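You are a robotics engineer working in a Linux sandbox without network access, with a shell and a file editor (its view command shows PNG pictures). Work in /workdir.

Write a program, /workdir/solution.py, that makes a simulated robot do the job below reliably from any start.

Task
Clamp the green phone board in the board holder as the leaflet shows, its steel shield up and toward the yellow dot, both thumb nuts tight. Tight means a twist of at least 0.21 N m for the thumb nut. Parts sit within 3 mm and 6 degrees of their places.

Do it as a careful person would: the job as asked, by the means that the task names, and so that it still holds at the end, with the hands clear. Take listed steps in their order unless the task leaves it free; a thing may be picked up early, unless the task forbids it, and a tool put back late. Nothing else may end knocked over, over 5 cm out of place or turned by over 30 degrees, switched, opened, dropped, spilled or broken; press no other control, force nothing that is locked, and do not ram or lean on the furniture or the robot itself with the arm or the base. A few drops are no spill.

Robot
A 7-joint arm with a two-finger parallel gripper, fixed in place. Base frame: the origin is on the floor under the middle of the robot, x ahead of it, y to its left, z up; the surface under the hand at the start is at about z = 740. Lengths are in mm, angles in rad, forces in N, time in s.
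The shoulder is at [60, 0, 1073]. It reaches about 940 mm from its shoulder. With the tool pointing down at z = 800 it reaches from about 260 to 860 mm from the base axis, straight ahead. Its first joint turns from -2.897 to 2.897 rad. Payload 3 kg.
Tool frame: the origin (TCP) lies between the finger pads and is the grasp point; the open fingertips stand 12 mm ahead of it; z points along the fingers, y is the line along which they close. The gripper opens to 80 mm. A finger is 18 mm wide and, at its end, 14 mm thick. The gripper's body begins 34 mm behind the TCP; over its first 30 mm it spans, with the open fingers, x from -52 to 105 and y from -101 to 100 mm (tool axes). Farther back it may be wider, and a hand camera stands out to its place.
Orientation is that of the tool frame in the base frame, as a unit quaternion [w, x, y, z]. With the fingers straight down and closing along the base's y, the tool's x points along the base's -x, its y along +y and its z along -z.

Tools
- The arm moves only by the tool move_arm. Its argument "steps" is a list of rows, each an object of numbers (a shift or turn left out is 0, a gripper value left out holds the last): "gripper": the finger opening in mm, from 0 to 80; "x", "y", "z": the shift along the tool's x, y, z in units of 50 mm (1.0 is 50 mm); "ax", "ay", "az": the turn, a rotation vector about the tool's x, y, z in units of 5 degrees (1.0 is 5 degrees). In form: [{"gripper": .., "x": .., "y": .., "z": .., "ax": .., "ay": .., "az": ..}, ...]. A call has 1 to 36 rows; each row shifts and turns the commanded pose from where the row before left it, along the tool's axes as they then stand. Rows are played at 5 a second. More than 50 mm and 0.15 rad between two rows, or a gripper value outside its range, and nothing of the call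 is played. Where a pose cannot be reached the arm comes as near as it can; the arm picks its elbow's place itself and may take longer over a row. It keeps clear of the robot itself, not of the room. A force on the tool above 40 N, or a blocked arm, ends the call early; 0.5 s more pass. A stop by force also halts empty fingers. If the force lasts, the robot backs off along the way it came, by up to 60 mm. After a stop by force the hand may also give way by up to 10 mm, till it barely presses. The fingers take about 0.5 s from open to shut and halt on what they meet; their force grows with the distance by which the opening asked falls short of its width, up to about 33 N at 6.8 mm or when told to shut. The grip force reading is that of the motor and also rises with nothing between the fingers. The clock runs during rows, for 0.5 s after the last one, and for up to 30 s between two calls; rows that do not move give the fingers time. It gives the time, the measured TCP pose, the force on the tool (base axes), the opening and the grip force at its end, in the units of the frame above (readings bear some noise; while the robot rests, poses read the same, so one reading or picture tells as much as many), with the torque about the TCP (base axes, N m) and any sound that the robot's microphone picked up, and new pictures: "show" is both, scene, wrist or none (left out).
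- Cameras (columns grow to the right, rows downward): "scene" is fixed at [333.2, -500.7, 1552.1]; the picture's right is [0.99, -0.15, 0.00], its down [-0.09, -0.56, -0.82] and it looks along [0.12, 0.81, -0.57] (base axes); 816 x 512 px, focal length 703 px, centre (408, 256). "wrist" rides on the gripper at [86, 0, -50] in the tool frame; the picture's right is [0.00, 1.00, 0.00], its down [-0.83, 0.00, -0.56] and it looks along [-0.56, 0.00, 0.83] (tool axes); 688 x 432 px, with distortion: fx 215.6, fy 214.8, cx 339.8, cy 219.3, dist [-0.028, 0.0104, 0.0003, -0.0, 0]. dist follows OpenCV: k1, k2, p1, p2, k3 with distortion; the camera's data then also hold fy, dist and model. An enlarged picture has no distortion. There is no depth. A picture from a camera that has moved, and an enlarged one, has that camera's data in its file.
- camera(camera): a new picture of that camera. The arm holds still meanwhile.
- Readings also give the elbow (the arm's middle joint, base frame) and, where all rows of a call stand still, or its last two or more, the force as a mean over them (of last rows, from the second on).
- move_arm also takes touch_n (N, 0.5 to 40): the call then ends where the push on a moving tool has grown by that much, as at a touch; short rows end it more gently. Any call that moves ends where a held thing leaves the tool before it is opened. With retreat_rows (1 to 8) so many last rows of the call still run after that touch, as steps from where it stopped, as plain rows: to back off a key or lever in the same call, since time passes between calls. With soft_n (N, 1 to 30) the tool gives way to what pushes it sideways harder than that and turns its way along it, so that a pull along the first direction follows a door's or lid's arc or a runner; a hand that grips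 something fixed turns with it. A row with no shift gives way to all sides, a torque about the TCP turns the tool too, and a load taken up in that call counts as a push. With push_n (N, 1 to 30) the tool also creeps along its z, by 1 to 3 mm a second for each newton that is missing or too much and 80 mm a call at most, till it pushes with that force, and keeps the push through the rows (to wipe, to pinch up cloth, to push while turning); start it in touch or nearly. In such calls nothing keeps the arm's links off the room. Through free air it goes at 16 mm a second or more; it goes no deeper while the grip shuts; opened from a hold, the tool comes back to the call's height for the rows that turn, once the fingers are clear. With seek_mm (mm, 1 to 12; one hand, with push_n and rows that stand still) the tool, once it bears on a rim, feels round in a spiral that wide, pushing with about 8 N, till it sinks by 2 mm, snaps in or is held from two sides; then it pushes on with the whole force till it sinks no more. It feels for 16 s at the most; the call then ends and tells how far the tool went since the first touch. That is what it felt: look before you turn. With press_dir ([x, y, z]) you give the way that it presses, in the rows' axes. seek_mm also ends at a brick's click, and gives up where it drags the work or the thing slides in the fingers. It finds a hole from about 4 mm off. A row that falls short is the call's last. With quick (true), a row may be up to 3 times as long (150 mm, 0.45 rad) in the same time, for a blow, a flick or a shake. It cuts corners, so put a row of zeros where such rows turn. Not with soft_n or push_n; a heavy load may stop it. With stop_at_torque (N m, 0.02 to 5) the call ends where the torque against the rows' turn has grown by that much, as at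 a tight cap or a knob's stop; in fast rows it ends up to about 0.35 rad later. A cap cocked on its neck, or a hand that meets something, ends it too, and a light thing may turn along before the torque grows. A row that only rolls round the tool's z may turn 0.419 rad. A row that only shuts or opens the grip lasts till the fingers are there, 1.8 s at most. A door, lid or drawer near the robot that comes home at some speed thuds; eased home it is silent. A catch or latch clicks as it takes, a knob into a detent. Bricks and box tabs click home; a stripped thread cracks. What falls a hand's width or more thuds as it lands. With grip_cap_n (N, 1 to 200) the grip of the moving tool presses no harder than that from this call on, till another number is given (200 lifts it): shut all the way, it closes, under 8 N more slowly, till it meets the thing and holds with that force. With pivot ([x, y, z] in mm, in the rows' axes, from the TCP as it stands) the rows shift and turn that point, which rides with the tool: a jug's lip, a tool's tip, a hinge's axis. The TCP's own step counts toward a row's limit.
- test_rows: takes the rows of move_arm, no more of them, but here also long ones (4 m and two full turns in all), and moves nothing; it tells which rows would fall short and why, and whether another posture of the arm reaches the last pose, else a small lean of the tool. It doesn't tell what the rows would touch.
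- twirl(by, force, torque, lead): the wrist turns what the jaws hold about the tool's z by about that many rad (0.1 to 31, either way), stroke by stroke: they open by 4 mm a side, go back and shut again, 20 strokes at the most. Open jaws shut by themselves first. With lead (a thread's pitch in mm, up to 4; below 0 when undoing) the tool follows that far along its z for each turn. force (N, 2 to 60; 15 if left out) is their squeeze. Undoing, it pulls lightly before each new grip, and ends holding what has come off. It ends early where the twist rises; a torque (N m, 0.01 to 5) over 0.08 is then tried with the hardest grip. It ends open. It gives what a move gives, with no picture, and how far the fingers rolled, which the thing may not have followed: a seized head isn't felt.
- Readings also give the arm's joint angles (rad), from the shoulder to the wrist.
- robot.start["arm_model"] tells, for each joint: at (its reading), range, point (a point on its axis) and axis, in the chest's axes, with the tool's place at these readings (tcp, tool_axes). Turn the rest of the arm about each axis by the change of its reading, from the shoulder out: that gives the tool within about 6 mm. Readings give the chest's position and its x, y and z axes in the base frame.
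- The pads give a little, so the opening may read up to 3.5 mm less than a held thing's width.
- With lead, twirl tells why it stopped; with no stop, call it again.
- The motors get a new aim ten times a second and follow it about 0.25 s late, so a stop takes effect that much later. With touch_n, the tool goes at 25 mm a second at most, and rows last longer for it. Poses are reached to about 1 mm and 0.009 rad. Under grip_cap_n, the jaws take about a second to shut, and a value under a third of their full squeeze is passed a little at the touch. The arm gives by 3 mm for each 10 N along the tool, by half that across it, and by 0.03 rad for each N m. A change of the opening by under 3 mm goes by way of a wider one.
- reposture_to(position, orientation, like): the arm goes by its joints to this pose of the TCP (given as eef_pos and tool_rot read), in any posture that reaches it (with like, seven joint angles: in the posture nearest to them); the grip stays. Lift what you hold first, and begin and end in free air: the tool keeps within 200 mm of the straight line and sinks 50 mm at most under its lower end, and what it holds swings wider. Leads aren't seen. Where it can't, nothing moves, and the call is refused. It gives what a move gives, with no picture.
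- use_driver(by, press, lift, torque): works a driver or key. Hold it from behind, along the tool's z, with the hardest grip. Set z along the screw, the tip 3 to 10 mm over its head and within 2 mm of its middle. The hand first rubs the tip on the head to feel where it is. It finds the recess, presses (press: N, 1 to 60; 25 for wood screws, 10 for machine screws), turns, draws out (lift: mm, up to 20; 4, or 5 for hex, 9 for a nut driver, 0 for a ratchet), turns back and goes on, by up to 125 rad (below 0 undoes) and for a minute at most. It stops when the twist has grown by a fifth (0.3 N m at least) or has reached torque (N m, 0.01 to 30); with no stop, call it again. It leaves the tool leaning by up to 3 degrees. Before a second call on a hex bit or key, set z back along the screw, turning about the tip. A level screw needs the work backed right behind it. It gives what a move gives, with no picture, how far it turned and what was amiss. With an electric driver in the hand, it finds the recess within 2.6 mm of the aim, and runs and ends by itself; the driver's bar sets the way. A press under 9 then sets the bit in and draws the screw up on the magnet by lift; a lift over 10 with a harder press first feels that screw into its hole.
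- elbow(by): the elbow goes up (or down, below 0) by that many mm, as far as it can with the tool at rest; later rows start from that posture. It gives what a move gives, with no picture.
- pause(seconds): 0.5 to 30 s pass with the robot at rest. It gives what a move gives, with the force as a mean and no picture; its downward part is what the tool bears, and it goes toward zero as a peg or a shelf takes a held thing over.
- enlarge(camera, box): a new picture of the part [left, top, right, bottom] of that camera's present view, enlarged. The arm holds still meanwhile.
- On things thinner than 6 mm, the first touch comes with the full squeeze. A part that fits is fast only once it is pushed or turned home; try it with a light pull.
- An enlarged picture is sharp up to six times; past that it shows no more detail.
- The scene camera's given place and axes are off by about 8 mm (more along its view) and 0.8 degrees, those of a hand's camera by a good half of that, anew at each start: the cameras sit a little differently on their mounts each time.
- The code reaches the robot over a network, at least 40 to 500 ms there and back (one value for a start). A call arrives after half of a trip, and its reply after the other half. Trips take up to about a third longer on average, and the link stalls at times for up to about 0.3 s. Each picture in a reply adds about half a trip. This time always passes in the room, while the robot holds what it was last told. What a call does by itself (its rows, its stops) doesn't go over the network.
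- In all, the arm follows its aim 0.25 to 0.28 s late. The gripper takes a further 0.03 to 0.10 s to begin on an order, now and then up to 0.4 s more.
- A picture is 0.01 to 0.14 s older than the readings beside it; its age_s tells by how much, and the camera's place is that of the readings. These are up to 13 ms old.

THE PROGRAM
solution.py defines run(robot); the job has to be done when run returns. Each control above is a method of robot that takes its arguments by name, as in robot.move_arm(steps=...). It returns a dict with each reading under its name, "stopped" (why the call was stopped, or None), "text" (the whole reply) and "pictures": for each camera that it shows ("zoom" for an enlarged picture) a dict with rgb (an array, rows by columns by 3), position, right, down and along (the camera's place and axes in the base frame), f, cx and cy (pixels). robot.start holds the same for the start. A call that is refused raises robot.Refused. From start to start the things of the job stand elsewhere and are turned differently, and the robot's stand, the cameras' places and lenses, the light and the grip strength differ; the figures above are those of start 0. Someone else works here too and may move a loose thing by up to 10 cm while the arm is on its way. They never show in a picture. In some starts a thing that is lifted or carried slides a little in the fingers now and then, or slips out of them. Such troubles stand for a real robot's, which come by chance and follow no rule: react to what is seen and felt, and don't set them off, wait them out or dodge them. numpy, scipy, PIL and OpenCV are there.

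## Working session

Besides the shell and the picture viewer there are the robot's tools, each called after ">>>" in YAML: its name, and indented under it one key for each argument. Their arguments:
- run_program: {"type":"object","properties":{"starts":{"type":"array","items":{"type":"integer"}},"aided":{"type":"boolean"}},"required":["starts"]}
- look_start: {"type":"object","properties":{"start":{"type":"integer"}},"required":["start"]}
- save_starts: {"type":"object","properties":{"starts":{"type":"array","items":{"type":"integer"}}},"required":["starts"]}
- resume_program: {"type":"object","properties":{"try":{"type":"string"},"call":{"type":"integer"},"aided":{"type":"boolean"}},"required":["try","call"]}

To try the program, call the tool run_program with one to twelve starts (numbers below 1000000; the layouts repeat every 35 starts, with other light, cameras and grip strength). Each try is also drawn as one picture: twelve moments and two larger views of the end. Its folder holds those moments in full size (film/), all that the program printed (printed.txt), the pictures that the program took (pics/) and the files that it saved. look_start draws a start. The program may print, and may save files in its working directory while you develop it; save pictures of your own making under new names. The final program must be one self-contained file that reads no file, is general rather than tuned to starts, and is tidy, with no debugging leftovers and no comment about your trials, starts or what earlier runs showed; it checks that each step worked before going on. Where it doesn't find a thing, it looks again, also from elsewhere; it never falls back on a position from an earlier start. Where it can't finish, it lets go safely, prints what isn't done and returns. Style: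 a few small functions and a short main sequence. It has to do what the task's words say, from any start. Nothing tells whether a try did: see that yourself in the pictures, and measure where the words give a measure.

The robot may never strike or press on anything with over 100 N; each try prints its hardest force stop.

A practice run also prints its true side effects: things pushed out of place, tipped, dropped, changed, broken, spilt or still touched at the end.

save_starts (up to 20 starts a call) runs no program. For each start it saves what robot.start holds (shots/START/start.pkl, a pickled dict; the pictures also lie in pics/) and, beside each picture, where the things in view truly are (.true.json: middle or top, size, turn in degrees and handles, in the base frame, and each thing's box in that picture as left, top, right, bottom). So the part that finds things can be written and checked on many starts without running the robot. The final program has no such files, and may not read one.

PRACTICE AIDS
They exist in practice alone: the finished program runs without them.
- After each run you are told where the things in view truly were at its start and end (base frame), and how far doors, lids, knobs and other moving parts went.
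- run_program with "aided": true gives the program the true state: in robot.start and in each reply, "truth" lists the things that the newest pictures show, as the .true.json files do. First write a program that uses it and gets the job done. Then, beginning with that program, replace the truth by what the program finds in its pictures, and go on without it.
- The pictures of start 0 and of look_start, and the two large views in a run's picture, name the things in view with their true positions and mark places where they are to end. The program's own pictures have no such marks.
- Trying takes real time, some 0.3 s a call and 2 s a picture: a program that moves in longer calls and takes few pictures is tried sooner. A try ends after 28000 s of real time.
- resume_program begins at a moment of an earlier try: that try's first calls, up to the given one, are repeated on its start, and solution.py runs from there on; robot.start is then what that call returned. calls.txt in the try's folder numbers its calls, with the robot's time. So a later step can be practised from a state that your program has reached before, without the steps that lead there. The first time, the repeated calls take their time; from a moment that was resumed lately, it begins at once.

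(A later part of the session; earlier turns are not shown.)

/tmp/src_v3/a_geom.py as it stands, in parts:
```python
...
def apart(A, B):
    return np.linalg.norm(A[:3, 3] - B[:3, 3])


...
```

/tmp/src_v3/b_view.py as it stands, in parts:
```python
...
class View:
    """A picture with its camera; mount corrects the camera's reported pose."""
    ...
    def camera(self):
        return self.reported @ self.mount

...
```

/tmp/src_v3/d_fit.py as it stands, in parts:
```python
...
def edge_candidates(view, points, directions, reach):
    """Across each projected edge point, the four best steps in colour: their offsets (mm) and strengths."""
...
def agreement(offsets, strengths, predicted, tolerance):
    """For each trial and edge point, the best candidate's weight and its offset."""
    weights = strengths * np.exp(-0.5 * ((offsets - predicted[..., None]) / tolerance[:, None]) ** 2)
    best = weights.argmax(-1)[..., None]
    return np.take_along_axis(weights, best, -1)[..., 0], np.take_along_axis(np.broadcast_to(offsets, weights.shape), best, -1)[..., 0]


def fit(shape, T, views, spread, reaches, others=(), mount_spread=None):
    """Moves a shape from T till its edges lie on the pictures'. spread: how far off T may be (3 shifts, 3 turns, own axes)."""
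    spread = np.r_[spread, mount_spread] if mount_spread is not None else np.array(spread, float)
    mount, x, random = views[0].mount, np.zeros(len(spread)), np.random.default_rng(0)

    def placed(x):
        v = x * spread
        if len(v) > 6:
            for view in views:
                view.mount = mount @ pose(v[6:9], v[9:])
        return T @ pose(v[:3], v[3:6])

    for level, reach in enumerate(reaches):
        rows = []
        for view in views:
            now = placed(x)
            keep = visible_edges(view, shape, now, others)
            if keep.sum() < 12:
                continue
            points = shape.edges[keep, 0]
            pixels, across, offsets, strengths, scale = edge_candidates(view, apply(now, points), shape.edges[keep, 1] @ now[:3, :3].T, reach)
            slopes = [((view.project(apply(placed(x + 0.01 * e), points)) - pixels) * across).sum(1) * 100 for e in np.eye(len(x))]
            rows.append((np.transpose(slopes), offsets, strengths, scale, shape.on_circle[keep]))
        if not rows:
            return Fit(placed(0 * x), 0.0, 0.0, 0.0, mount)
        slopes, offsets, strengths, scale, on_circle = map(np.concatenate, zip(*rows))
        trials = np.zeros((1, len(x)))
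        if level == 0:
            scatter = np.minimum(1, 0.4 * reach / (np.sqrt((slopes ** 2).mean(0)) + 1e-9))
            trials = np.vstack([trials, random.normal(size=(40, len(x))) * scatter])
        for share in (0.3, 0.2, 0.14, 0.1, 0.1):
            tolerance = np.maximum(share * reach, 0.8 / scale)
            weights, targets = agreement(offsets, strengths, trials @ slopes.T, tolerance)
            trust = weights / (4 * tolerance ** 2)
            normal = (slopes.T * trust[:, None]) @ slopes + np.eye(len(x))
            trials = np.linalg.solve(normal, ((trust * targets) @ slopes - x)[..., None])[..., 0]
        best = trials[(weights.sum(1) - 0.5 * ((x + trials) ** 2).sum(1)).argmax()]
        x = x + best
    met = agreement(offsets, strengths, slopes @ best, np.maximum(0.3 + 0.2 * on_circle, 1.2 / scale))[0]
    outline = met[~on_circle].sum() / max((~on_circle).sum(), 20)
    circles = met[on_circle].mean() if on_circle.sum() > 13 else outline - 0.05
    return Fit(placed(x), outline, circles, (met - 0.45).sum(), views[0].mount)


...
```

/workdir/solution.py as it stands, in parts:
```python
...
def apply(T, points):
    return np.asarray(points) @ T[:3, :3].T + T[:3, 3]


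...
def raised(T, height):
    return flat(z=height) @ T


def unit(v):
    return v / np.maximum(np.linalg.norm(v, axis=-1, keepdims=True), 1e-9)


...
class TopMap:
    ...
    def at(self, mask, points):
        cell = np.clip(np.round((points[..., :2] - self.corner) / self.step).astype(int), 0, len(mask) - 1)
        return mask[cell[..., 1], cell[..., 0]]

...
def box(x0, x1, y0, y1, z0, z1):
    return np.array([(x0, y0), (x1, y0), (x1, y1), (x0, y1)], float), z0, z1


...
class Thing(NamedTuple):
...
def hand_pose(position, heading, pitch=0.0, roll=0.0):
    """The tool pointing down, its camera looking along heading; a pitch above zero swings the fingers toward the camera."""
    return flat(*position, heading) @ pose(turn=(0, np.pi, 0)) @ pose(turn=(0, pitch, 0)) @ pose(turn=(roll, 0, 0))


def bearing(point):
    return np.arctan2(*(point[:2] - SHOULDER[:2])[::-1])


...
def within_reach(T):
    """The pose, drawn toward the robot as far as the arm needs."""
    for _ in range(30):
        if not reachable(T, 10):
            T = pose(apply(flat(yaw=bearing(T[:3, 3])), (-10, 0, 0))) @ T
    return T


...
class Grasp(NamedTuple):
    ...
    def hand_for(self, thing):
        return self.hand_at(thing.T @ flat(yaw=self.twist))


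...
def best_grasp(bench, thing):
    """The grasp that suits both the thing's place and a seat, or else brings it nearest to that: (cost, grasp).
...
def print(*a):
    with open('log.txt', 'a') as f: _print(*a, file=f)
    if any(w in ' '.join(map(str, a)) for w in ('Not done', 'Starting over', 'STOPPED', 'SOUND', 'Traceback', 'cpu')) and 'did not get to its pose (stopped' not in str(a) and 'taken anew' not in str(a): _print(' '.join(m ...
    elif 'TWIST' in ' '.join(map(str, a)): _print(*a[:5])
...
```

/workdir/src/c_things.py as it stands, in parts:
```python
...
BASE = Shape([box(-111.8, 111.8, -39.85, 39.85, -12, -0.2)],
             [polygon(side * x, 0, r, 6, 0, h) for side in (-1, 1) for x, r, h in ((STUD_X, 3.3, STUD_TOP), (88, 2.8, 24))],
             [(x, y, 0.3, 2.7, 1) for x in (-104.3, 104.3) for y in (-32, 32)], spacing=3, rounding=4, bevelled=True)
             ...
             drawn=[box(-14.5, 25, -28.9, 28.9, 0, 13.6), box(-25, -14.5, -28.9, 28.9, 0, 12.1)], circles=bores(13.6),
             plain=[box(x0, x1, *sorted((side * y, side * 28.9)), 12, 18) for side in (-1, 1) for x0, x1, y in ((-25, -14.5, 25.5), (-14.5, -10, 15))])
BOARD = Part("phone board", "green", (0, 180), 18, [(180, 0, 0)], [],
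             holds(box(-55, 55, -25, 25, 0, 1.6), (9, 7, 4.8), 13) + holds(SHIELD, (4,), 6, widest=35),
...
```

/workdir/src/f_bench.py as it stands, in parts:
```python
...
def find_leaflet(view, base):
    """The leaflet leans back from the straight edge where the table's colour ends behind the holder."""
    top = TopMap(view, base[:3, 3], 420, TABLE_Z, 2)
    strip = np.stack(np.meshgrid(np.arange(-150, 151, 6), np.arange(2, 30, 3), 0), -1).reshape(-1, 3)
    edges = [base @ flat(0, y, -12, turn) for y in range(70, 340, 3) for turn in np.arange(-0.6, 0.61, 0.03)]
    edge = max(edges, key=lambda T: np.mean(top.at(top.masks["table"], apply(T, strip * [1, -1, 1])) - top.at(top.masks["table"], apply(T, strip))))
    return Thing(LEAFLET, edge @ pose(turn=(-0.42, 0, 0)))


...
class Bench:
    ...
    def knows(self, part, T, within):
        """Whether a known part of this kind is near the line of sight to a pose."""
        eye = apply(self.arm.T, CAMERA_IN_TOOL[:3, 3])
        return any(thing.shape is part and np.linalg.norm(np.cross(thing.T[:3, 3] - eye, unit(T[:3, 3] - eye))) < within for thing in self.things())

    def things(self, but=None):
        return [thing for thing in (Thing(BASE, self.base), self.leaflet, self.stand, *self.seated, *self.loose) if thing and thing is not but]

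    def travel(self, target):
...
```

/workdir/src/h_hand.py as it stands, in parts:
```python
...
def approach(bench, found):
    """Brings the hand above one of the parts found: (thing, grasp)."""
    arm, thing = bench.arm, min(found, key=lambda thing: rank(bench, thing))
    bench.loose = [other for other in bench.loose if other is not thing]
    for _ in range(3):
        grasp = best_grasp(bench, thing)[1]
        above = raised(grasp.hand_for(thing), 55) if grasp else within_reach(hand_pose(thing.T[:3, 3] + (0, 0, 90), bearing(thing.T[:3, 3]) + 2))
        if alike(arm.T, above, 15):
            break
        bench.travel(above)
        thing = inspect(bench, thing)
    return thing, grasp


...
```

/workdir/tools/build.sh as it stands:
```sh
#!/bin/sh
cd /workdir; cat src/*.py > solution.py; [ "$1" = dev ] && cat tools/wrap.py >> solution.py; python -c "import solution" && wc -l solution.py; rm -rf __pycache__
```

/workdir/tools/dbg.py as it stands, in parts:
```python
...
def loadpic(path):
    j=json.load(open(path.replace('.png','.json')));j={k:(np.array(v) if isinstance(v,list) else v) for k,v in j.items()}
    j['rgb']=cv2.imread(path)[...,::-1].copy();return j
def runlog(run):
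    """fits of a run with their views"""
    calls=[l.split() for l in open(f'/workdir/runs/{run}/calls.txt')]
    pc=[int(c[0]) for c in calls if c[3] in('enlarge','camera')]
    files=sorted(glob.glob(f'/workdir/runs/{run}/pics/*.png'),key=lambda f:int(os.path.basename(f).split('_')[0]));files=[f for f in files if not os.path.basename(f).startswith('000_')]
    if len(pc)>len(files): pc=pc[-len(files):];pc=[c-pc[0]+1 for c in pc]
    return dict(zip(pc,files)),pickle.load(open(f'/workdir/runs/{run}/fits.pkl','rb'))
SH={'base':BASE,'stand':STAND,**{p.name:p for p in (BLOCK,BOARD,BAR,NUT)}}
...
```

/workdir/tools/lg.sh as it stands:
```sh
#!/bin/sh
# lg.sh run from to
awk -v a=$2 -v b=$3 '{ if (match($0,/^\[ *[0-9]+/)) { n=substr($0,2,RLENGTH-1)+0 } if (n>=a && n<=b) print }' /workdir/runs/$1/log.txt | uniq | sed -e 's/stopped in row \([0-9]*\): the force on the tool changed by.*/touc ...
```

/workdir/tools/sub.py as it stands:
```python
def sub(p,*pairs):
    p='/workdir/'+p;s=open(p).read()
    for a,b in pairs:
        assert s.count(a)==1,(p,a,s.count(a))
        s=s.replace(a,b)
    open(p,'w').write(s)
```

```bash
cd /workdir; cat > /tmp/ed.py <<'EOF'
exec(open('/workdir/tools/sub.py').read())
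sub('src/c_things.py',
('''             plain=[box(x0, x1, *sorted((side * y, side * 28.9)), 12, 18) for side in (-1, 1) for x0, x1, y in ((-25, -14.5, 25.5), (-14.5, -10, 15))])''',
'''             plain=[box(x0, x1, *sorted((side * y, side * 28.9)), 12, 18)
                    for side in (-1, 1) for x0, x1, y in ((-25, -14.5, 25.5), (-14.5, -10, 15))])'''))
sub('src/d_fit.py',
('''            points = shape.edges[keep, 0]
            pixels, across, offsets, strengths, scale = edge_candidates(view, apply(now, points), shape.edges[keep, 1] @ now[:3, :3].T, reach)
''','''            points, directions = shape.edges[keep, 0], shape.edges[keep, 1] @ now[:3, :3].T
            pixels, across, offsets, strengths, scale = edge_candidates(view, apply(now, points), directions, reach)
'''))
sub('src/f_bench.py',
('''    edge = max(edges, key=lambda T: np.mean(top.at(top.masks["table"], apply(T, strip * [1, -1, 1])) - top.at(top.masks["table"], apply(T, strip))))
''','''    table = functools.partial(top.at, top.masks["table"])
    edge = max(edges, key=lambda T: np.mean(table(apply(T, strip * [1, -1, 1])) - table(apply(T, strip))))
'''),
('''        return any(thing.shape is part and np.linalg.norm(np.cross(thing.T[:3, 3] - eye, unit(T[:3, 3] - eye))) < within for thing in self.things())
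''','''        known = [thing.T[:3, 3] for thing in self.things() if thing.shape is part]
        return any(np.linalg.norm(np.cross(point - eye, unit(T[:3, 3] - eye))) < within for point in known)
'''),
('''        return [thing for thing in (Thing(BASE, self.base), self.leaflet, self.stand, *self.seated, *self.loose) if thing and thing is not but]
''','''        known = (Thing(BASE, self.base), self.leaflet, self.stand, *self.seated, *self.loose)
        return [thing for thing in known if thing and thing is not but]
'''))
sub('src/h_hand.py',
('''        grasp = best_grasp(bench, thing)[1]
        above = raised(grasp.hand_for(thing), 55) if grasp else within_reach(hand_pose(thing.T[:3, 3] + (0, 0, 90), bearing(thing.T[:3, 3]) + 2))
''','''        grasp, place = best_grasp(bench, thing)[1], thing.T[:3, 3]
        above = raised(grasp.hand_for(thing), 55) if grasp else within_reach(hand_pose(place + (0, 0, 90), bearing(place) + 2))
'''))
EOF
python /tmp/ed.py; tools/build.sh; python - <<'EOF'
import ast,re,collections
s=open('/workdir/solution.py').read();t=ast.parse(s)
names=collections.Counter(n.id for n in ast.walk(t) if isinstance(n,ast.Name) and isinstance(n.ctx,ast.Load))
names.update(n.attr for n in ast.walk(t) if isinstance(n,ast.Attribute) and isinstance(n.ctx,ast.Load))
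for n in ast.walk(t):
    if isinstance(n,(ast.FunctionDef,ast.ClassDef)) and not names[n.name] and not n.name.startswith('__'): print('unused def',n.name)
    if isinstance(n,ast.Name) and isinstance(n.ctx,ast.Store) and not names[n.id] and n.id!='_': print('unused var',n.id,n.lineno)
    if isinstance(n,ast.Attribute) and isinstance(n.ctx,ast.Store) and not names[n.attr]: print('unused attr',n.attr,n.lineno)
    if isinstance(n,ast.FunctionDef):
        used={m.id for m in ast.walk(n) if isinstance(m,ast.Name)}
        for a in n.args.args:
            if a.arg not in used: print('unused arg',n.name,a.arg)
        if n.end_lineno-n.lineno>24: print('long',n.name,n.end_lineno-n.lineno)
print(max(map(len,s.split('\n'))))
EOF
head -16 solution.py; tools/build.sh dev
```

```text
1079 solution.py
long fit 41
unused def run
139
import contextlib
import functools
import itertools
from typing import NamedTuple

import cv2
import numpy as np
from scipy.spatial.transform import Rotation

TABLE_Z = 740.0
SHOULDER = np.array([60.0, 0.0, 1073.0])


# ---------------------------------------------------------------- poses (4 x 4, mm)

def pose(shift=(0, 0, 0), turn=(0, 0, 0)):
1154 solution.py
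```

```bash
cd /workdir; python - <<'EOF'
import pickle,glob,numpy as np
for s in range(20):
    st=pickle.load(open(f'shots/{s}/start.pkl','rb'))
    am=st['arm_model']
    print(s,st['chest position'],np.round(st['eef_pos']),np.round(st['tool_rot'],2),np.round(st['pictures']['scene']['position']), round(st['pictures']['wrist']['f']))
EOF
```

```text
0 [-0.0, -0.1, 1073.0] [ 172.  459. 1104.] [0. 0. 1. 0.] [ 333. -501. 1552.] 216
1 [0.0, 0.0, 1073.1] [ 222.  432. 1094.] [0. 0. 1. 0.] [ 726.   15. 1564.] 216
2 [-0.1, 0.0, 1072.9] [ 293.  362. 1006.] [0. 0. 1. 0.] [ 615. -158. 1513.] 216
3 [0.2, 0.1, 1073.2] [ 174.  390. 1101.] [0. 0. 1. 0.] [ 654. -288. 1528.] 216
4 [0.2, 0.0, 1073.0] [ 539. -103. 1054.] [0. 0. 1. 0.] [ -41.  490. 1589.] 216
5 [0.1, -0.0, 1073.0] [231. 415. 999.] [0. 0. 1. 0.] [ 902.  -27. 1314.] 216
6 [0.0, -0.1, 1073.0] [ 376.   42. 1100.] [0. 0. 1. 0.] [ 684. -268. 1497.] 216
7 [0.1, -0.1, 1073.0] [ 310.  448. 1086.] [0. 0. 1. 0.] [ 612.  -23. 1545.] 216
8 [0.0, -0.2, 1073.1] [ 482.  182. 1017.] [0. 0. 1. 0.] [ -76.  583. 1479.] 216
9 [0.0, 0.0, 1072.9] [ 343.  343. 1072.] [0. 0. 1. 0.] [ -47.  671. 1577.] 216
10 [-0.1, 0.1, 1073.0] [ 323.  457. 1096.] [0. 0. 1. 0.] [ 509.  775. 1586.] 216
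11 [-0.1, -0.1, 1072.9] [ 426.  319. 1085.] [0. 0. 1. 0.] [-181.  364. 1401.] 216
12 [-0.0, 0.0, 1073.0] [  95.  534. 1102.] [0. 0. 1. 0.] [ 434. -440. 1596.] 216
13 [-0.0, -0.0, 1073.0] [  70.  402. 1016.] [0. 0. 1. 0.] [-226.  357. 1912.] 216
14 [0.1, 0.0, 1072.9] [ 282.  395. 1002.] [0. 0. 1. 0.] [ 656. -261. 1458.] 216
15 [0.0, 0.1, 1073.0] [-120.  455. 1007.] [0. 0. 1. 0.] [ 657.  321. 1558.] 216
16 [0.1, -0.1, 1072.9] [ 524.   31. 1087.] [0. 0. 1. 0.] [-123.  780. 1384.] 216
17 [-0.1, -0.1, 1073.1] [ 105.  464. 1103.] [0. 0. 1. 0.] [ 746.  -50. 1506.] 216
18 [-0.0, -0.0, 1072.8] [ 424.   35. 1086.] [0. 0. 1. 0.] [ 891. -174. 1362.] 216
19 [-0.0, 0.0, 1073.0] [ 484.  209. 1003.] [0. 0. 1. 0.] [ -54.  375. 1580.] 216
```

```bash
cd /workdir; cat > /tmp/ed.py <<'EOF'
exec(open('/workdir/tools/sub.py').read())
sub('src/d_fit.py',
('''        trials = np.zeros((1, len(x)))
        if level == 0:
            scatter = np.minimum(1, 0.4 * reach / (np.sqrt((slopes ** 2).mean(0)) + 1e-9))
            trials = np.vstack([trials, random.normal(size=(40, len(x))) * scatter])
        for share in (0.3, 0.2, 0.14, 0.1, 0.1):
            tolerance = np.maximum(share * reach, 0.8 / scale)
            weights, targets = agreement(offsets, strengths, trials @ slopes.T, tolerance)
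            trust = weights / (4 * tolerance ** 2)
            normal = (slopes.T * trust[:, None]) @ slopes + np.eye(len(x))
            trials = np.linalg.solve(normal, ((trust * targets) @ slopes - x)[..., None])[..., 0]
        best = trials[(weights.sum(1) - 0.5 * ((x + trials) ** 2).sum(1)).argmax()]
        x = x + best
    met = agreement(offsets, strengths, slopes @ best,''','''        step = best_step(x, slopes, offsets, strengths, scale, reach, 0 if level else 40)
        x = x + step
    met = agreement(offsets, strengths, slopes @ step,'''),
('''    mount, x, random = views[0].mount, np.zeros(len(spread)), np.random.default_rng(0)
''','''    mount, x = views[0].mount, np.zeros(len(spread))
'''),
('''def fit(shape, T, views,''','''def best_step(x, slopes, offsets, strengths, scale, reach, extra):
    """The change of x that best lays the edges on their candidates, sought from no change and from some extra guesses."""
    scatter = np.minimum(1, 0.4 * reach / (np.sqrt((slopes ** 2).mean(0)) + 1e-9))
    steps = np.vstack([0 * x, np.random.default_rng(0).normal(size=(extra, len(x))) * scatter])
    for share in (0.3, 0.2, 0.14, 0.1, 0.1):
        tolerance = np.maximum(share * reach, 0.8 / scale)
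        weights, targets = agreement(offsets, strengths, steps @ slopes.T, tolerance)
        trust = weights / (4 * tolerance ** 2)
        normal = (slopes.T * trust[:, None]) @ slopes + np.eye(len(x))
        steps = np.linalg.solve(normal, ((trust * targets) @ slopes - x)[..., None])[..., 0]
    return steps[(weights.sum(1) - 0.5 * ((x + steps) ** 2).sum(1)).argmax()]


def fit(shape, T, views,'''),
('''"""For each trial and edge point,''','''"""For each prediction and edge point,'''))
sub('src/a_geom.py',('import contextlib\n','''"""Clamps the phone board in its holder: two jaw blocks, the board, two clamp bars, two thumb nuts.

Things are found by colour and then measured by fitting their edges to enlarged pictures of the hand camera.
Each part is looked at again in the fingers, fed onto its seat by feel, and looked at once more when it is in.
"""
import contextlib
'''))
EOF
python /tmp/ed.py; tools/build.sh dev; export OMP_NUM_THREADS=1 OPENBLAS_NUM_THREADS=1; cat > /tmp/chk.py <<'EOF'
exec(open('/workdir/tools/dbg.py').read())
files,log=runlog('021_start89')
worst=0
for e in [e for e in log if e['name']!='base'][::9]:
    v=View(loadpic(files[e['call']]),e['r'][-1],e['opening'])
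    f=fit(SH[e['name']],e['T'],[v],e['spread'],e['reaches'])
    if e['r'][1]>0.75: print(e['name'],round(apart(f.T,e['r'][0]),2),round(f.outline,2),round(e['r'][1],2))
EOF
python /tmp/chk.py
```

```text
1162 solution.py
phone board 0.0 0.87 0.87
thumb nut 0.0 0.78 0.78
stand 0.73 0.59 0.77
jaw block 0.0 0.89 0.91
phone board 0.02 0.88 0.88
thumb nut 0.0 0.78 0.78
phone board 0.06 0.93 0.93
phone board 0.0 0.87 0.87
thumb nut 0.0 0.78 0.78
thumb nut 0.0 0.77 0.77
thumb nut 0.0 0.77 0.77
thumb nut 0.0 0.88 0.88
thumb nut 0.05 0.86 0.86
thumb nut 0.0 0.85 0.85
thumb nut 0.04 0.88 0.88
```

>>> run_program:
  starts: [75,81,82,84,85,87,105,106,109,113,114,118]

```text
start 75: the program ran to its end; ended at 804 s after 323 calls; force stops 0; side effects: none; picture: runs/023_start75/film.png
truly, at the start (base frame, mm): jaw block middle [499.0, 696.0, 749.0], turned 132.0 degrees; clamp bar middle [302.0, 574.0, 744.0], turned 65.0 degrees; jaw block middle [604.0, 399.0, 749.0], turned -114.0 degrees; clamp bar middle [500.0, 318.0, 744.0], turned 15.0 degrees; green phone board middle [449.0, 417.0, 750.0], turned -55.0 degrees; thumb nut middle [383.0, 668.0, 747.0], turned -58.0 degrees; thumb nut middle [268.0, 669.0, 747.0], turned -159.0 degrees
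truly, at the end (base frame, mm): jaw block middle [538.0, 509.0, 761.0], turned -45.0 degrees; clamp bar middle [438.0, 608.0, 770.0], turned 135.0 degrees; jaw block middle [438.0, 609.0, 761.0], turned 135.0 degrees; clamp bar middle [538.0, 509.0, 770.0], turned -45.0 degrees; green phone board middle [488.0, 559.0, 767.0], turned -45.0 degrees; thumb nut middle [539.0, 508.0, 780.0], turned 84.0 degrees; thumb nut middle [437.0, 610.0, 780.0], turned 175.0 degrees; board holder leaflet middle [710.0, 741.0, 873.0], turned -42.0 degrees
Starting over: the thumb nut is not seen where it should be
[251  546.6] TWIST 0.313 ff 24.5
[317  792.8] TWIST 0.337 ff 24.1
[323  803.5] cpu 58

start 81: the program ran to its end; ended at 812 s after 300 calls; force stops 0; side effects: none; picture: runs/023_start81/film.png
truly, at the start (base frame, mm): jaw block middle [431.0, 618.0, 749.0], turned 159.0 degrees; clamp bar middle [571.0, 563.0, 744.0], turned -28.0 degrees; jaw block middle [754.0, 335.0, 749.0], turned -27.0 degrees; clamp bar middle [415.0, 454.0, 744.0], turned 177.0 degrees; green phone board middle [370.0, 390.0, 751.0], turned -42.0 degrees; thumb nut middle [343.0, 528.0, 747.0], turned -96.0 degrees; thumb nut middle [275.0, 495.0, 747.0], turned -102.0 degrees
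truly, at the end (base frame, mm): jaw block middle [474.0, 503.0, 761.0], turned 135.0 degrees; clamp bar middle [474.0, 502.0, 770.0], turned 136.0 degrees; jaw block middle [573.0, 403.0, 761.0], turned -45.0 degrees; clamp bar middle [573.0, 402.0, 770.0], turned -45.0 degrees; green phone board middle [523.0, 454.0, 767.0], turned -45.0 degrees; thumb nut middle [574.0, 402.0, 780.0], turned -125.0 degrees; thumb nut middle [472.0, 503.0, 780.0], turned -123.0 degrees; board holder leaflet middle [730.0, 645.0, 873.0], turned -39.0 degrees
Starting over: the jaw block is not seen where it should be
[236  557.2] TWIST 0.4 ff 28.0
[294  800.1] TWIST 0.39 ff 28.5
[300  811.9] cpu 69

start 82: the program ran to its end; ended at 766 s after 307 calls; force stops 0; side effects: none; picture: runs/023_start82/film.png
truly, at the start (base frame, mm): jaw block middle [427.0, 690.0, 749.0], turned 63.0 degrees; clamp bar middle [200.0, 675.0, 744.0], turned 148.0 degrees; jaw block middle [561.0, 534.0, 749.0], turned -36.0 degrees; clamp bar middle [447.0, 286.0, 744.0], turned 155.0 degrees; green phone board middle [274.0, 474.0, 755.0], turned -33.0 degrees; thumb nut middle [203.0, 548.0, 747.0], turned -59.0 degrees; thumb nut middle [325.0, 555.0, 747.0], turned -94.0 degrees
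truly, at the end (base frame, mm): jaw block middle [332.0, 644.0, 761.0], turned 135.0 degrees; clamp bar middle [333.0, 644.0, 770.0], turned 135.0 degrees; jaw block middle [431.0, 544.0, 761.0], turned -45.0 degrees; clamp bar middle [432.0, 544.0, 770.0], turned -45.0 degrees; green phone board middle [382.0, 593.0, 767.0], turned -45.0 degrees; thumb nut middle [433.0, 543.0, 780.0], turned -93.0 degrees; thumb nut middle [331.0, 645.0, 780.0], turned -62.0 degrees; board holder leaflet middle [581.0, 760.0, 873.0], turned -43.0 degrees
Starting over: the jaw block is not seen where it should be
[240  518.6] TWIST 0.4 ff 37.1
[301  755.2] TWIST 0.45 ff 36.7
[307  766.1] cpu 68

start 84: the program ran to its end; ended at 729 s after 282 calls; force stops 0; side effects: none; picture: runs/023_start84/film.png
truly, at the start (base frame, mm): jaw block middle [504.0, 529.0, 749.0], turned 16.0 degrees; clamp bar middle [646.0, 253.0, 744.0], turned -30.0 degrees; jaw block middle [747.0, 302.0, 749.0], turned 50.0 degrees; clamp bar middle [593.0, 182.0, 744.0], turned -25.0 degrees; green phone board middle [530.0, 328.0, 755.0], turned -40.0 degrees; thumb nut middle [405.0, 373.0, 747.0], turned -139.0 degrees; thumb nut middle [575.0, 375.0, 747.0], turned 3.0 degrees
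truly, at the end (base frame, mm): jaw block middle [679.0, 368.0, 761.0], turned -45.0 degrees; clamp bar middle [679.0, 367.0, 770.0], turned -45.0 degrees; jaw block middle [580.0, 467.0, 761.0], turned 135.0 degrees; clamp bar middle [580.0, 467.0, 770.0], turned 135.0 degrees; green phone board middle [630.0, 418.0, 767.0], turned -45.0 degrees; thumb nut middle [579.0, 468.0, 780.0], turned -150.0 degrees; thumb nut middle [680.0, 366.0, 780.0], turned 26.0 degrees; board holder leaflet middle [848.0, 586.0, 873.0], turned -39.0 degrees
[214  476.2] TWIST 0.407 ff 42.5
[276  717.9] TWIST 0.36 ff 42.2
[282  729.1] cpu 45

start 85: the program ran to its end; ended at 807 s after 286 calls; force stops 0; side effects: none; picture: runs/023_start85/film.png
truly, at the start (base frame, mm): jaw block middle [-4.0, 693.0, 749.0], turned -128.0 degrees; clamp bar middle [2.0, 500.0, 744.0], turned -44.0 degrees; jaw block middle [420.0, 472.0, 749.0], turned 162.0 degrees; clamp bar middle [346.0, 603.0, 744.0], turned 92.0 degrees; green phone board middle [144.0, 530.0, 752.0], turned -19.0 degrees; thumb nut middle [39.0, 438.0, 747.0], turned 57.0 degrees; thumb nut middle [216.0, 753.0, 747.0], turned -2.0 degrees
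truly, at the end (base frame, mm): jaw block middle [129.0, 640.0, 761.0], turned -180.0 degrees; clamp bar middle [270.0, 640.0, 770.0], turned 1.0 degrees; jaw block middle [270.0, 641.0, 761.0], turned 0.0 degrees; clamp bar middle [130.0, 640.0, 770.0], turned 179.0 degrees; green phone board middle [199.0, 640.0, 767.0], turned 0.0 degrees; thumb nut middle [128.0, 640.0, 780.0], turned 75.0 degrees; thumb nut middle [272.0, 640.0, 780.0], turned 83.0 degrees; board holder leaflet middle [204.0, 914.0, 873.0], turned -6.0 degrees
[213  530.5] TWIST 0.327 ff 36.3
[280  795.2] TWIST 0.397 ff 36.1
[286  806.7] cpu 54

start 87: the program ran to its end; ended at 808 s after 317 calls; force stops 0; side effects: none; picture: runs/023_start87/film.png
truly, at the start (base frame, mm): jaw block middle [352.0, 589.0, 749.0], turned 144.0 degrees; clamp bar middle [597.0, 465.0, 744.0], turned -129.0 degrees; jaw block middle [629.0, 344.0, 749.0], turned 167.0 degrees; clamp bar middle [444.0, 511.0, 744.0], turned -134.0 degrees; green phone board middle [385.0, 420.0, 754.0], turned -44.0 degrees; thumb nut middle [233.0, 582.0, 747.0], turned 142.0 degrees; thumb nut middle [649.0, 589.0, 747.0], turned 68.0 degrees
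truly, at the end (base frame, mm): jaw block middle [538.0, 509.0, 761.0], turned -45.0 degrees; clamp bar middle [438.0, 608.0, 770.0], turned 134.0 degrees; jaw block middle [439.0, 609.0, 761.0], turned 135.0 degrees; clamp bar middle [538.0, 509.0, 770.0], turned -45.0 degrees; green phone board middle [488.0, 559.0, 767.0], turned -45.0 degrees; thumb nut middle [437.0, 609.0, 780.0], turned 123.0 degrees; thumb nut middle [539.0, 508.0, 780.0], turned -56.0 degrees; board holder leaflet middle [668.0, 772.0, 873.0], turned -43.0 degrees
Starting over: the jaw block is not seen where it should be
[255  558.9] TWIST 0.33 ff 41.8
[311  796.6] TWIST 0.367 ff 41.5
[317  807.8] cpu 76

start 105: the program ran to its end; ended at 768 s after 302 calls; force stops 0; side effects: none; picture: runs/023_start105/film.png
truly, at the start (base frame, mm): jaw block middle [255.0, 528.0, 749.0], turned -10.0 degrees; clamp bar middle [359.0, 294.0, 744.0], turned 85.0 degrees; jaw block middle [586.0, 541.0, 749.0], turned 48.0 degrees; clamp bar middle [689.0, 526.0, 744.0], turned -6.0 degrees; green phone board middle [505.0, 425.0, 755.0], turned 51.0 degrees; thumb nut middle [479.0, 518.0, 747.0], turned 121.0 degrees; thumb nut middle [403.0, 641.0, 747.0], turned -17.0 degrees
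truly, at the end (base frame, mm): jaw block middle [347.0, 473.0, 761.0], turned -135.0 degrees; clamp bar middle [446.0, 572.0, 770.0], turned 45.0 degrees; jaw block middle [446.0, 573.0, 761.0], turned 46.0 degrees; clamp bar middle [347.0, 474.0, 770.0], turned -135.0 degrees; green phone board middle [397.0, 522.0, 767.0], turned 45.0 degrees; thumb nut middle [447.0, 574.0, 780.0], turned -10.0 degrees; thumb nut middle [345.0, 472.0, 780.0], turned 175.0 degrees; board holder leaflet middle [209.0, 716.0, 873.0], turned 43.0 degrees
[228  508.1] TWIST 0.323 ff 29.3
[296  757.3] TWIST 0.42 ff 28.8
[302  768.3] cpu 45

start 106: the program ran to its end; ended at 742 s after 299 calls; force stops 0; side effects: none; picture: runs/023_start106/film.png
truly, at the start (base frame, mm): jaw block middle [379.0, 591.0, 749.0], turned -69.0 degrees; clamp bar middle [436.0, 657.0, 744.0], turned 14.0 degrees; jaw block middle [697.0, 348.0, 749.0], turned -118.0 degrees; clamp bar middle [544.0, 339.0, 744.0], turned 140.0 degrees; green phone board middle [362.0, 473.0, 750.0], turned -49.0 degrees; thumb nut middle [622.0, 442.0, 747.0], turned 43.0 degrees; thumb nut middle [434.0, 511.0, 747.0], turned -19.0 degrees
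truly, at the end (base frame, mm): jaw block middle [573.0, 473.0, 761.0], turned -45.0 degrees; clamp bar middle [474.0, 572.0, 770.0], turned 135.0 degrees; jaw block middle [474.0, 573.0, 761.0], turned 135.0 degrees; clamp bar middle [573.0, 474.0, 770.0], turned -45.0 degrees; green phone board middle [524.0, 523.0, 767.0], turned -45.0 degrees; thumb nut middle [472.0, 574.0, 780.0], turned -179.0 degrees; thumb nut middle [574.0, 472.0, 780.0], turned 24.0 degrees; board holder leaflet middle [697.0, 727.0, 873.0], turned -32.0 degrees
[228  482.0] TWIST 0.437 ff 42.3
[293  731.3] TWIST 0.36 ff 41.7
[299  741.5] cpu 50

start 109: the program ran to its end; ended at 745 s after 311 calls; force stops 0; side effects: none; picture: runs/023_start109/film.png
truly, at the start (base frame, mm): jaw block middle [323.0, 469.0, 749.0], turned 55.0 degrees; clamp bar middle [218.0, 457.0, 744.0], turned 71.0 degrees; jaw block middle [599.0, 163.0, 749.0], turned 38.0 degrees; clamp bar middle [612.0, 480.0, 744.0], turned -103.0 degrees; green phone board middle [455.0, 281.0, 750.0], turned -37.0 degrees; thumb nut middle [520.0, 562.0, 747.0], turned -43.0 degrees; thumb nut middle [553.0, 231.0, 747.0], turned 161.0 degrees
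truly, at the end (base frame, mm): jaw block middle [573.0, 403.0, 761.0], turned -45.0 degrees; clamp bar middle [474.0, 502.0, 770.0], turned 135.0 degrees; jaw block middle [474.0, 502.0, 761.0], turned 135.0 degrees; clamp bar middle [573.0, 403.0, 770.0], turned -45.0 degrees; green phone board middle [524.0, 453.0, 767.0], turned -45.0 degrees; thumb nut middle [574.0, 402.0, 780.0], turned -126.0 degrees; thumb nut middle [472.0, 503.0, 780.0], turned 172.0 degrees; board holder leaflet middle [745.0, 576.0, 873.0], turned -50.0 degrees
[246  497.1] TWIST 0.333 ff 35.0
[305  734.6] TWIST 0.34 ff 41.3
[311  744.6] cpu 48

start 113: the program ran to its end; ended at 812 s after 277 calls; force stops 0; side effects: none; picture: runs/023_start113/film.png
truly, at the start (base frame, mm): jaw block middle [714.0, 364.0, 749.0], turned -101.0 degrees; clamp bar middle [350.0, 528.0, 744.0], turned -101.0 degrees; jaw block middle [606.0, 149.0, 749.0], turned 112.0 degrees; clamp bar middle [483.0, 534.0, 744.0], turned -99.0 degrees; green phone board middle [491.0, 255.0, 751.0], turned -38.0 degrees; thumb nut middle [525.0, 367.0, 747.0], turned -56.0 degrees; thumb nut middle [356.0, 427.0, 747.0], turned 122.0 degrees
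truly, at the end (base frame, mm): jaw block middle [608.0, 367.0, 761.0], turned -45.0 degrees; clamp bar middle [509.0, 467.0, 770.0], turned 135.0 degrees; jaw block middle [509.0, 466.0, 761.0], turned 135.0 degrees; clamp bar middle [608.0, 367.0, 770.0], turned -45.0 degrees; green phone board middle [558.0, 416.0, 767.0], turned -45.0 degrees; thumb nut middle [508.0, 468.0, 780.0], turned 21.0 degrees; thumb nut middle [610.0, 366.0, 780.0], turned 152.0 degrees; board holder leaflet middle [748.0, 600.0, 873.0], turned -40.0 degrees
Starting over: the clamp bar is not seen where it should be
[218  554.8] TWIST 0.33 ff 33.1
[271  799.0] TWIST 0.327 ff 33.0
[277  811.7] cpu 70

start 114: the program ran to its end; ended at 996 s after 400 calls; force stops 0; side effects: none; picture: runs/023_start114/film.png
truly, at the start (base frame, mm): jaw block middle [378.0, 704.0, 749.0], turned 88.0 degrees; clamp bar middle [521.0, 724.0, 744.0], turned -76.0 degrees; jaw block middle [599.0, 313.0, 749.0], turned -49.0 degrees; clamp bar middle [503.0, 340.0, 744.0], turned 135.0 degrees; green phone board middle [427.0, 483.0, 755.0], turned -39.0 degrees; thumb nut middle [533.0, 480.0, 747.0], turned -19.0 degrees; thumb nut middle [291.0, 548.0, 747.0], turned -156.0 degrees
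truly, at the end (base frame, mm): jaw block middle [474.0, 644.0, 761.0], turned 135.0 degrees; clamp bar middle [474.0, 643.0, 770.0], turned 135.0 degrees; jaw block middle [573.0, 544.0, 761.0], turned -45.0 degrees; clamp bar middle [573.0, 544.0, 770.0], turned -45.0 degrees; green phone board middle [524.0, 593.0, 767.0], turned -45.0 degrees; thumb nut middle [574.0, 543.0, 780.0], turned 37.0 degrees; thumb nut middle [472.0, 645.0, 780.0], turned 174.0 degrees; board holder leaflet middle [771.0, 728.0, 873.0], turned -35.0 degrees
[ 69  117.6]   STOPPED move_arm stopped in row 7: the held thing left the tool; the commanded pose is now the measured one
Starting over: the jaw block did not come along
[ 90  152.2]   STOPPED move_arm stopped in row 7: the held thing left the tool; the commanded pose is now the measured one
Starting over: the jaw block is not seen where it should be
[121  221.0]   STOPPED move_arm stopped in row 12: the held thing left the tool; the commanded pose is now the measured one
[142  259.0]   STOPPED move_arm stopped in row 12: the held thing left the tool; the commanded pose is now the measured one
[328  730.4] TWIST 0.253 ff 24.3
[394  983.9] TWIST 0.367 ff 24.0
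[400  995.7] cpu 89

start 118: the program ran to its end; ended at 853 s after 346 calls; force stops 0; side effects: none; picture: runs/023_start118/film.png
truly, at the start (base frame, mm): jaw block middle [470.0, 744.0, 749.0], turned -62.0 degrees; clamp bar middle [399.0, 546.0, 744.0], turned -22.0 degrees; jaw block middle [671.0, 323.0, 749.0], turned -60.0 degrees; clamp bar middle [431.0, 363.0, 744.0], turned 125.0 degrees; green phone board middle [515.0, 430.0, 751.0], turned -44.0 degrees; thumb nut middle [312.0, 563.0, 747.0], turned 126.0 degrees; thumb nut middle [678.0, 464.0, 747.0], turned -53.0 degrees
truly, at the end (base frame, mm): jaw block middle [608.0, 509.0, 761.0], turned -45.0 degrees; clamp bar middle [608.0, 509.0, 770.0], turned -44.0 degrees; jaw block middle [510.0, 608.0, 761.0], turned 135.0 degrees; clamp bar middle [510.0, 608.0, 770.0], turned 135.0 degrees; green phone board middle [560.0, 559.0, 767.0], turned -45.0 degrees; thumb nut middle [610.0, 508.0, 780.0], turned -126.0 degrees; thumb nut middle [508.0, 610.0, 780.0], turned -64.0 degrees; board holder leaflet middle [773.0, 735.0, 873.0], turned -36.0 degrees
[194  309.8]   STOPPED move_arm stopped in row 7: the held thing left the tool; the commanded pose is now the measured one
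[273  573.9] TWIST 0.293 ff 24.8
[340  842.2] TWIST 0.333 ff 24.8
[346  853.2] cpu 79
```

```bash
cd /workdir; tools/lg.sh 023_start114 28 175 190 | grep -v "settle"
```

```text
[ 30 43.2] survey jaw block [('block', -181, -25, -12, 133), ('block', 252, -145, -12, -4), ('board', 10, -146, 0, 6), ('p bar', 165, -194, -12, 180), ('p bar', -94, 91, -12, -31), ('b nut',
[ 30 43.2] grasp jaw block 4.4 (([ -0 , 0 , 13.6, 180 , 0 , 180 ]), 70)
[ 30 43.2] grasp jaw block 4.5 (([ 0 , -0 , 13.6, -90 , 0 , 180 ]), 62)
[ 30 43.2] grasp jaw block 4.4 (([ -0 , 0 , 13.6, 180 , 0 , 180 ]), 70)
[ 32 58.2] inspect [-180.73 -24.98 -12 133.19 -0 -0 ] moved [ 0.12 -0.27 -0 -0.09 -0 -0 ] q=0.84/0.99
[ 32 58.2] grasp jaw block 4.4 (([ -0 , 0 , 13.6, 180 , 0 , 180 ]), 70)
[ 37 67.0] feel 4 off [-0.49 -0.29 -0.89] F [0.3, 0.6, -0.2] [0.0, 0.0, 0.03] None
[ 40 72.1] feel 14 off [ 0.2 -0.2 0.3] F [-0.3, -0.4, -1.2] [0.01, 0.03, -0.01] None
[ 41 72.1] hold [ 0.34 -0.13 13.59 179.87 -0.18 179.96] change [ 0.27 0.23 0.32 0.21 -0.02 -0.04] q=0.80/0.98 w 58.0
[ 43 76.3] hold [ 0.37 -0.13 13.57 179.88 -0.34 179.96] change [ 0.01 -0.01 0.02 -0.02 -0.16 0 ] q=0.77/0.99 w 58.0
[ 48 85.5] feel 5 off [-0.29 0.5 1.83] F [-0.7, -0.4, 2.7] [0.16, -0.04, 0.0] None
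[ 51 88.6] inspect [-70.25 0.53 -0.12 180 0.04 -0.04] moved [-0.32 -0.4 -0.46 0.02 0.08 -0.12] q=0.76/0.71
[ 51 88.6] SEATED jaw block True [-70.25 0.53 -0.12 180 0.04 -0.04] q=0.76/0.71
[ 61 97.0] survey jaw block [('block', 252, -145, -12, -4), ('board', 10, -146, 0, 6), ('p bar', 165, -194, -12, 179), ('p bar', -94, 92, -12, -31), ('b nut', -132, -197, -12, 54), ('b nut',
[ 61 97.0] grasp jaw block 4.5 (([ -0 , 0 , 13.6, -90 , 0 , 180 ]), 62)
[ 63 108.9] inspect [ 251.22 -145.42 -12 -3.56 0 -0 ] moved [-0.96 -0.87 -0 0.19 0 -0 ] q=0.89/0.99
[ 63 108.9] grasp jaw block 4.5 (([ -0 , -0 , 13.6, -90 , 0 , 180 ]), 62)
[ 67 116.2] feel 4 off [0.42 0.24 0.1 ] F [0.2, -1.0, -0.1] [0.03, -0.02, 0.01] None
[ 69 117.6] STOPPED move_arm stopped in row 7: the held thing left the tool; the commanded pose is now the measured one
[ 69 120.1] feel 14 off [-0.3 -0.2 0 ] F [-0.2, -0.2, -0.4] [-0.01, -0.01, 0.0] stopped in row 7: the held thing left the tool; the commanded pose is now the measured one
Starting over: the jaw block did not come along
[ 69 120.1] LET GO q=0.89/0.99 [ 251.22 -145.42 -12 -3.56 0 -0 ] 0.0 16.2 [ 251.35 -145.38 26.7 -93.63 -0.25 -179.97]
[ 79 127.1] survey jaw block [('block', 252, -145, -12, -3), ('board', 10, -146, 0, 6), ('p bar', 165, -194, -12, 179), ('p bar', -94, 91, -12, -31), ('b nut', -132, -197, -12, 55), ('b nut'
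[ 79 127.1] grasp jaw block 4.6 (([ 0 , 0 , 13.6, -0 , 0 , 180 ]), 70)
[ 81 139.6] inspect [ 251.14 -145.34 -12 -3.25 0 0 ] moved [-0.92 -0.74 0 0.2 -0 0 ] q=0.91/0.99
[ 81 139.6] grasp jaw block 4.6 (([ -0 , 0 , 13.6, -0 , 0 , 180 ]), 70)
[ 85 147.1] feel 4 off [ 0.45 -0.49 0.54] F [0.0, -0.8, 0.5] [0.01, 0.0, -0.04] None
[ 88 152.2] feel 14 off [ 0.8 -0.2 0.2] F [1.1, -0.2, -0.9] [0.05, -0.01, -0.02] None
[ 89 152.2] hold [ -0.01 0.14 13.62 0.05 -0.19 179.7 ] change [-0.52 -0.53 0.22 -0.06 0.09 0.09] q=0.95/0.98 w 57.9
[ 90 152.2] STOPPED move_arm stopped in row 7: the held thing left the tool; the commanded pose is now the measured one
Starting over: the arm did not get to its pose (stopped in row 7: the held thing left the tool; the commanded pose is now the measured one)
[ 90 154.9] LET GO q=0.95/0.98 [ 251.19 -145.38 12.91 -3.34 0.08 0.06] 0.2 18.9 [ 219.57 -120.16 65.63 -2.75 -0.09 179.79]
[100 162.0] survey jaw block [('block', 252, -148, -12, -3), ('board', 10, -147, 0, 6), ('p bar', -94, 91, -12, -30), ('p bar', 165, -195, -12, 179), ('b nut', -134, -197, -14, 54), ('b nut'
[100 162.0] grasp jaw block 4.6 (([ 0 , 0 , 13.6, -0 , 0 , 180 ]), 70)
Starting over: the jaw block is not seen where it should be
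[112 197.7] survey jaw block [('block', 335, -203, -12, 0), ('board', 10, -147, 0, 6), ('p bar', -94, 91, -12, -30), ('p bar', 165, -195, -12, 179), ('b nut', -129, -196, -9, 53, -4, 1), ('b
[112 197.7] grasp jaw block 4.4 (([ -0 , -0 , 13.6, -90 , 0 , 180 ]), 62)
[114 211.4] inspect [ 334.06 -203.15 -12 0.3 -0 0 ] moved [-0.87 0.23 0 0.11 -0 0 ] q=0.92/0.97
[114 211.4] grasp jaw block 4.4 (([ 0 , -0 , 13.6, -90 , 0 , 180 ]), 62)
[117 217.3] feel 4 off [ 0.32 -0.62 -0.39] F [0.3, 0.1, 0.5] [-0.01, 0.02, -0.02] None
[119 221.0] feel 14 off [ 0 -0.5 0.5] F [-0.3, 0.9, -1.2] [-0.03, 0.03, 0.0] None
[120 221.0] hold [ 0.23 -0.17 12.18 -90.06 -0.5 -179.71] change [ 0.26 -0.15 0.53 0.29 0.17 0.2 ] q=0.95/0.96 w 49.5
[121 221.0] STOPPED move_arm stopped in row 12: the held thing left the tool; the commanded pose is now the measured one
Starting over: the arm did not get to its pose (stopped in row 12: the held thing left the tool; the commanded pose is now the measured one)
[121 224.6] LET GO q=0.95/0.96 [ 334.82 -203.65 13.85 0.6 0.15 0.12] 0.0 17.3 [ 226.34 -121.33 64.33 -89.31 -0.15 -179.94]
[131 232.2] survey jaw block [('block', 299, -168, -12, -6), ('board', 9, -146, 2, 6), ('p bar', -94, 92, -12, -31), ('p bar', 166, -194, -12, 179), ('b nut', 88, -73, -12, 42), ('b nut', -1
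[131 232.2] grasp jaw block 4.5 (([ 0 , 0 , 13.6, -90 , 0 , 180 ]), 62)
[133 246.6] inspect [ 297.78 -168.61 -12 -5.9 0 0 ] moved [-1.58 -0.94 0 0.09 0 -0 ] q=0.90/0.97
[133 246.6] grasp jaw block 4.5 (([ -0 , -0 , 13.6, -90 , 0 , 180 ]), 62)
[137 253.9] feel 4 off [-0.52 0.46 0.54] F [1.0, 0.4, 0.5] [0.0, 0.03, 0.01] None
[140 259.0] feel 14 off [ 0.3 -1.1 0.2] F [0.1, 0.5, -0.2] [0.0, 0.02, 0.01] None
[141 259.0] hold [ 0.24 -0.18 12.91 -90.22 -0.14 -179.86] change [-0.81 0.12 0.24 -0.08 0.14 0.14] q=0.95/0.97 w 49.7
[142 259.0] STOPPED move_arm stopped in row 12: the held thing left the tool; the commanded pose is now the measured one
Starting over: the arm did not get to its pose (stopped in row 12: the held thing left the tool; the commanded pose is now the measured one)
[142 262.7] LET GO q=0.95/0.97 [ 297.79 -168.83 13.18 -5.97 0.08 0.14] 0.1 17.3 [184.27 -85.91 66.69 -93.27 -0.47 179.94]
[152 270.1] survey jaw block [('block', 252, -132, -12, -4), ('board', 9, -146, 1, 6), ('p bar', -94, 92, -12, -31), ('p bar', 166, -194, -12, 179), ('b nut', -132, -196, -12, 54), ('b nut',
[152 270.1] grasp jaw block 4.5 (([ -0 , -0 , 13.6, -90 , 0 , 180 ]), 62)
[154 283.2] inspect [ 249.89 -132.61 -12 -4.14 0 -0 ] moved [-1.54 -1.15 -0 0.17 -0 -0 ] q=0.90/0.99
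[154 283.2] grasp jaw block 4.5 (([ -0 , -0 , 13.6, -90 , 0 , 180 ]), 62)
[160 293.3] feel 4 off [-0.49 -0.03 0.97] F [-0.6, 0.5, -0.1] [0.01, -0.02, 0.02] None
[163 298.4] feel 14 off [ 0.2 0.2 -0.4] F [-0.1, 0.1, -1.8] [0.02, 0.02, 0.0] None
[164 298.4] hold [ 0.29 -0.1 13.55 -89.89 -0.26 179.6 ] change [-0.44 0.24 0.13 -0.11 0.15 0.1 ] q=0.94/0.96 w 50.0
[166 303.7] hold [ 0.29 -0.1 13.55 -89.89 -0.21 179.6 ] change [-0 -0.01 -0 0 -0 -0.05] q=0.95/0.98 w 50.0
[168 308.6] feel 5 off [0.33 0.38 1.59] F [-0.5, 1.6, 2.8] [-0.08, 0.12, -0.01] None
[171 312.1] inspect [69.73 0.41 0.15 0.19 0.02 -0.18] moved [-0.22 -0.07 0.06 0.12 -0.07 -0.11] q=0.91/0.86
[171 312.1] SEATED jaw block True [69.73 0.41 0.15 0.19 0.02 -0.18] q=0.91/0.86
```

```bash
cd /workdir; tools/build.sh; cp solution.py /tmp/final_v1.py; grep -n "#" solution.py | grep -v "^[0-9]*:# ---"; grep -n "print(\|open(\|pickle\|truth" solution.py
```

```text
1087 solution.py
262:    frame: np.ndarray   # on the face that is to be up, with y across the pads
264:    places: np.ndarray  # where along x the fingers may stand
265:    bites: tuple        # how far below that face the fingertips may reach
324:    outline: float      # share of the visible edges that the picture shows
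325:    circles: float      # the same for holes and marks; where none show, a little less than the outline's
326:    evidence: float     # edge points met less those missed
569:LOOKOUTS = ((0, 0, 0), (130, -30, 0.5), (-130, -30, -0.5), (0, -120, 0.9))    # shift and turn from the base
572:LYING = (4, 4, 0.01, 1e-4, 1e-4, 0.1), (8, 4, 2, 1)     # spreads and reaches of a fit
774:DETOUR = 60     # the cost of putting a part down on the way, to take it anew
782:    twist: float        # by how much the closing fingers turn the part
990:TWIST_AIM, TWIST_LEAST = 0.32, 0.24     # N m; both above the 0.21 asked for
1061:            print("Starting over:", trouble)
1083:        print("Not done:", trouble)
1087:        print("Not done: still loose are", ", ".join(part.name for part in undone))
```

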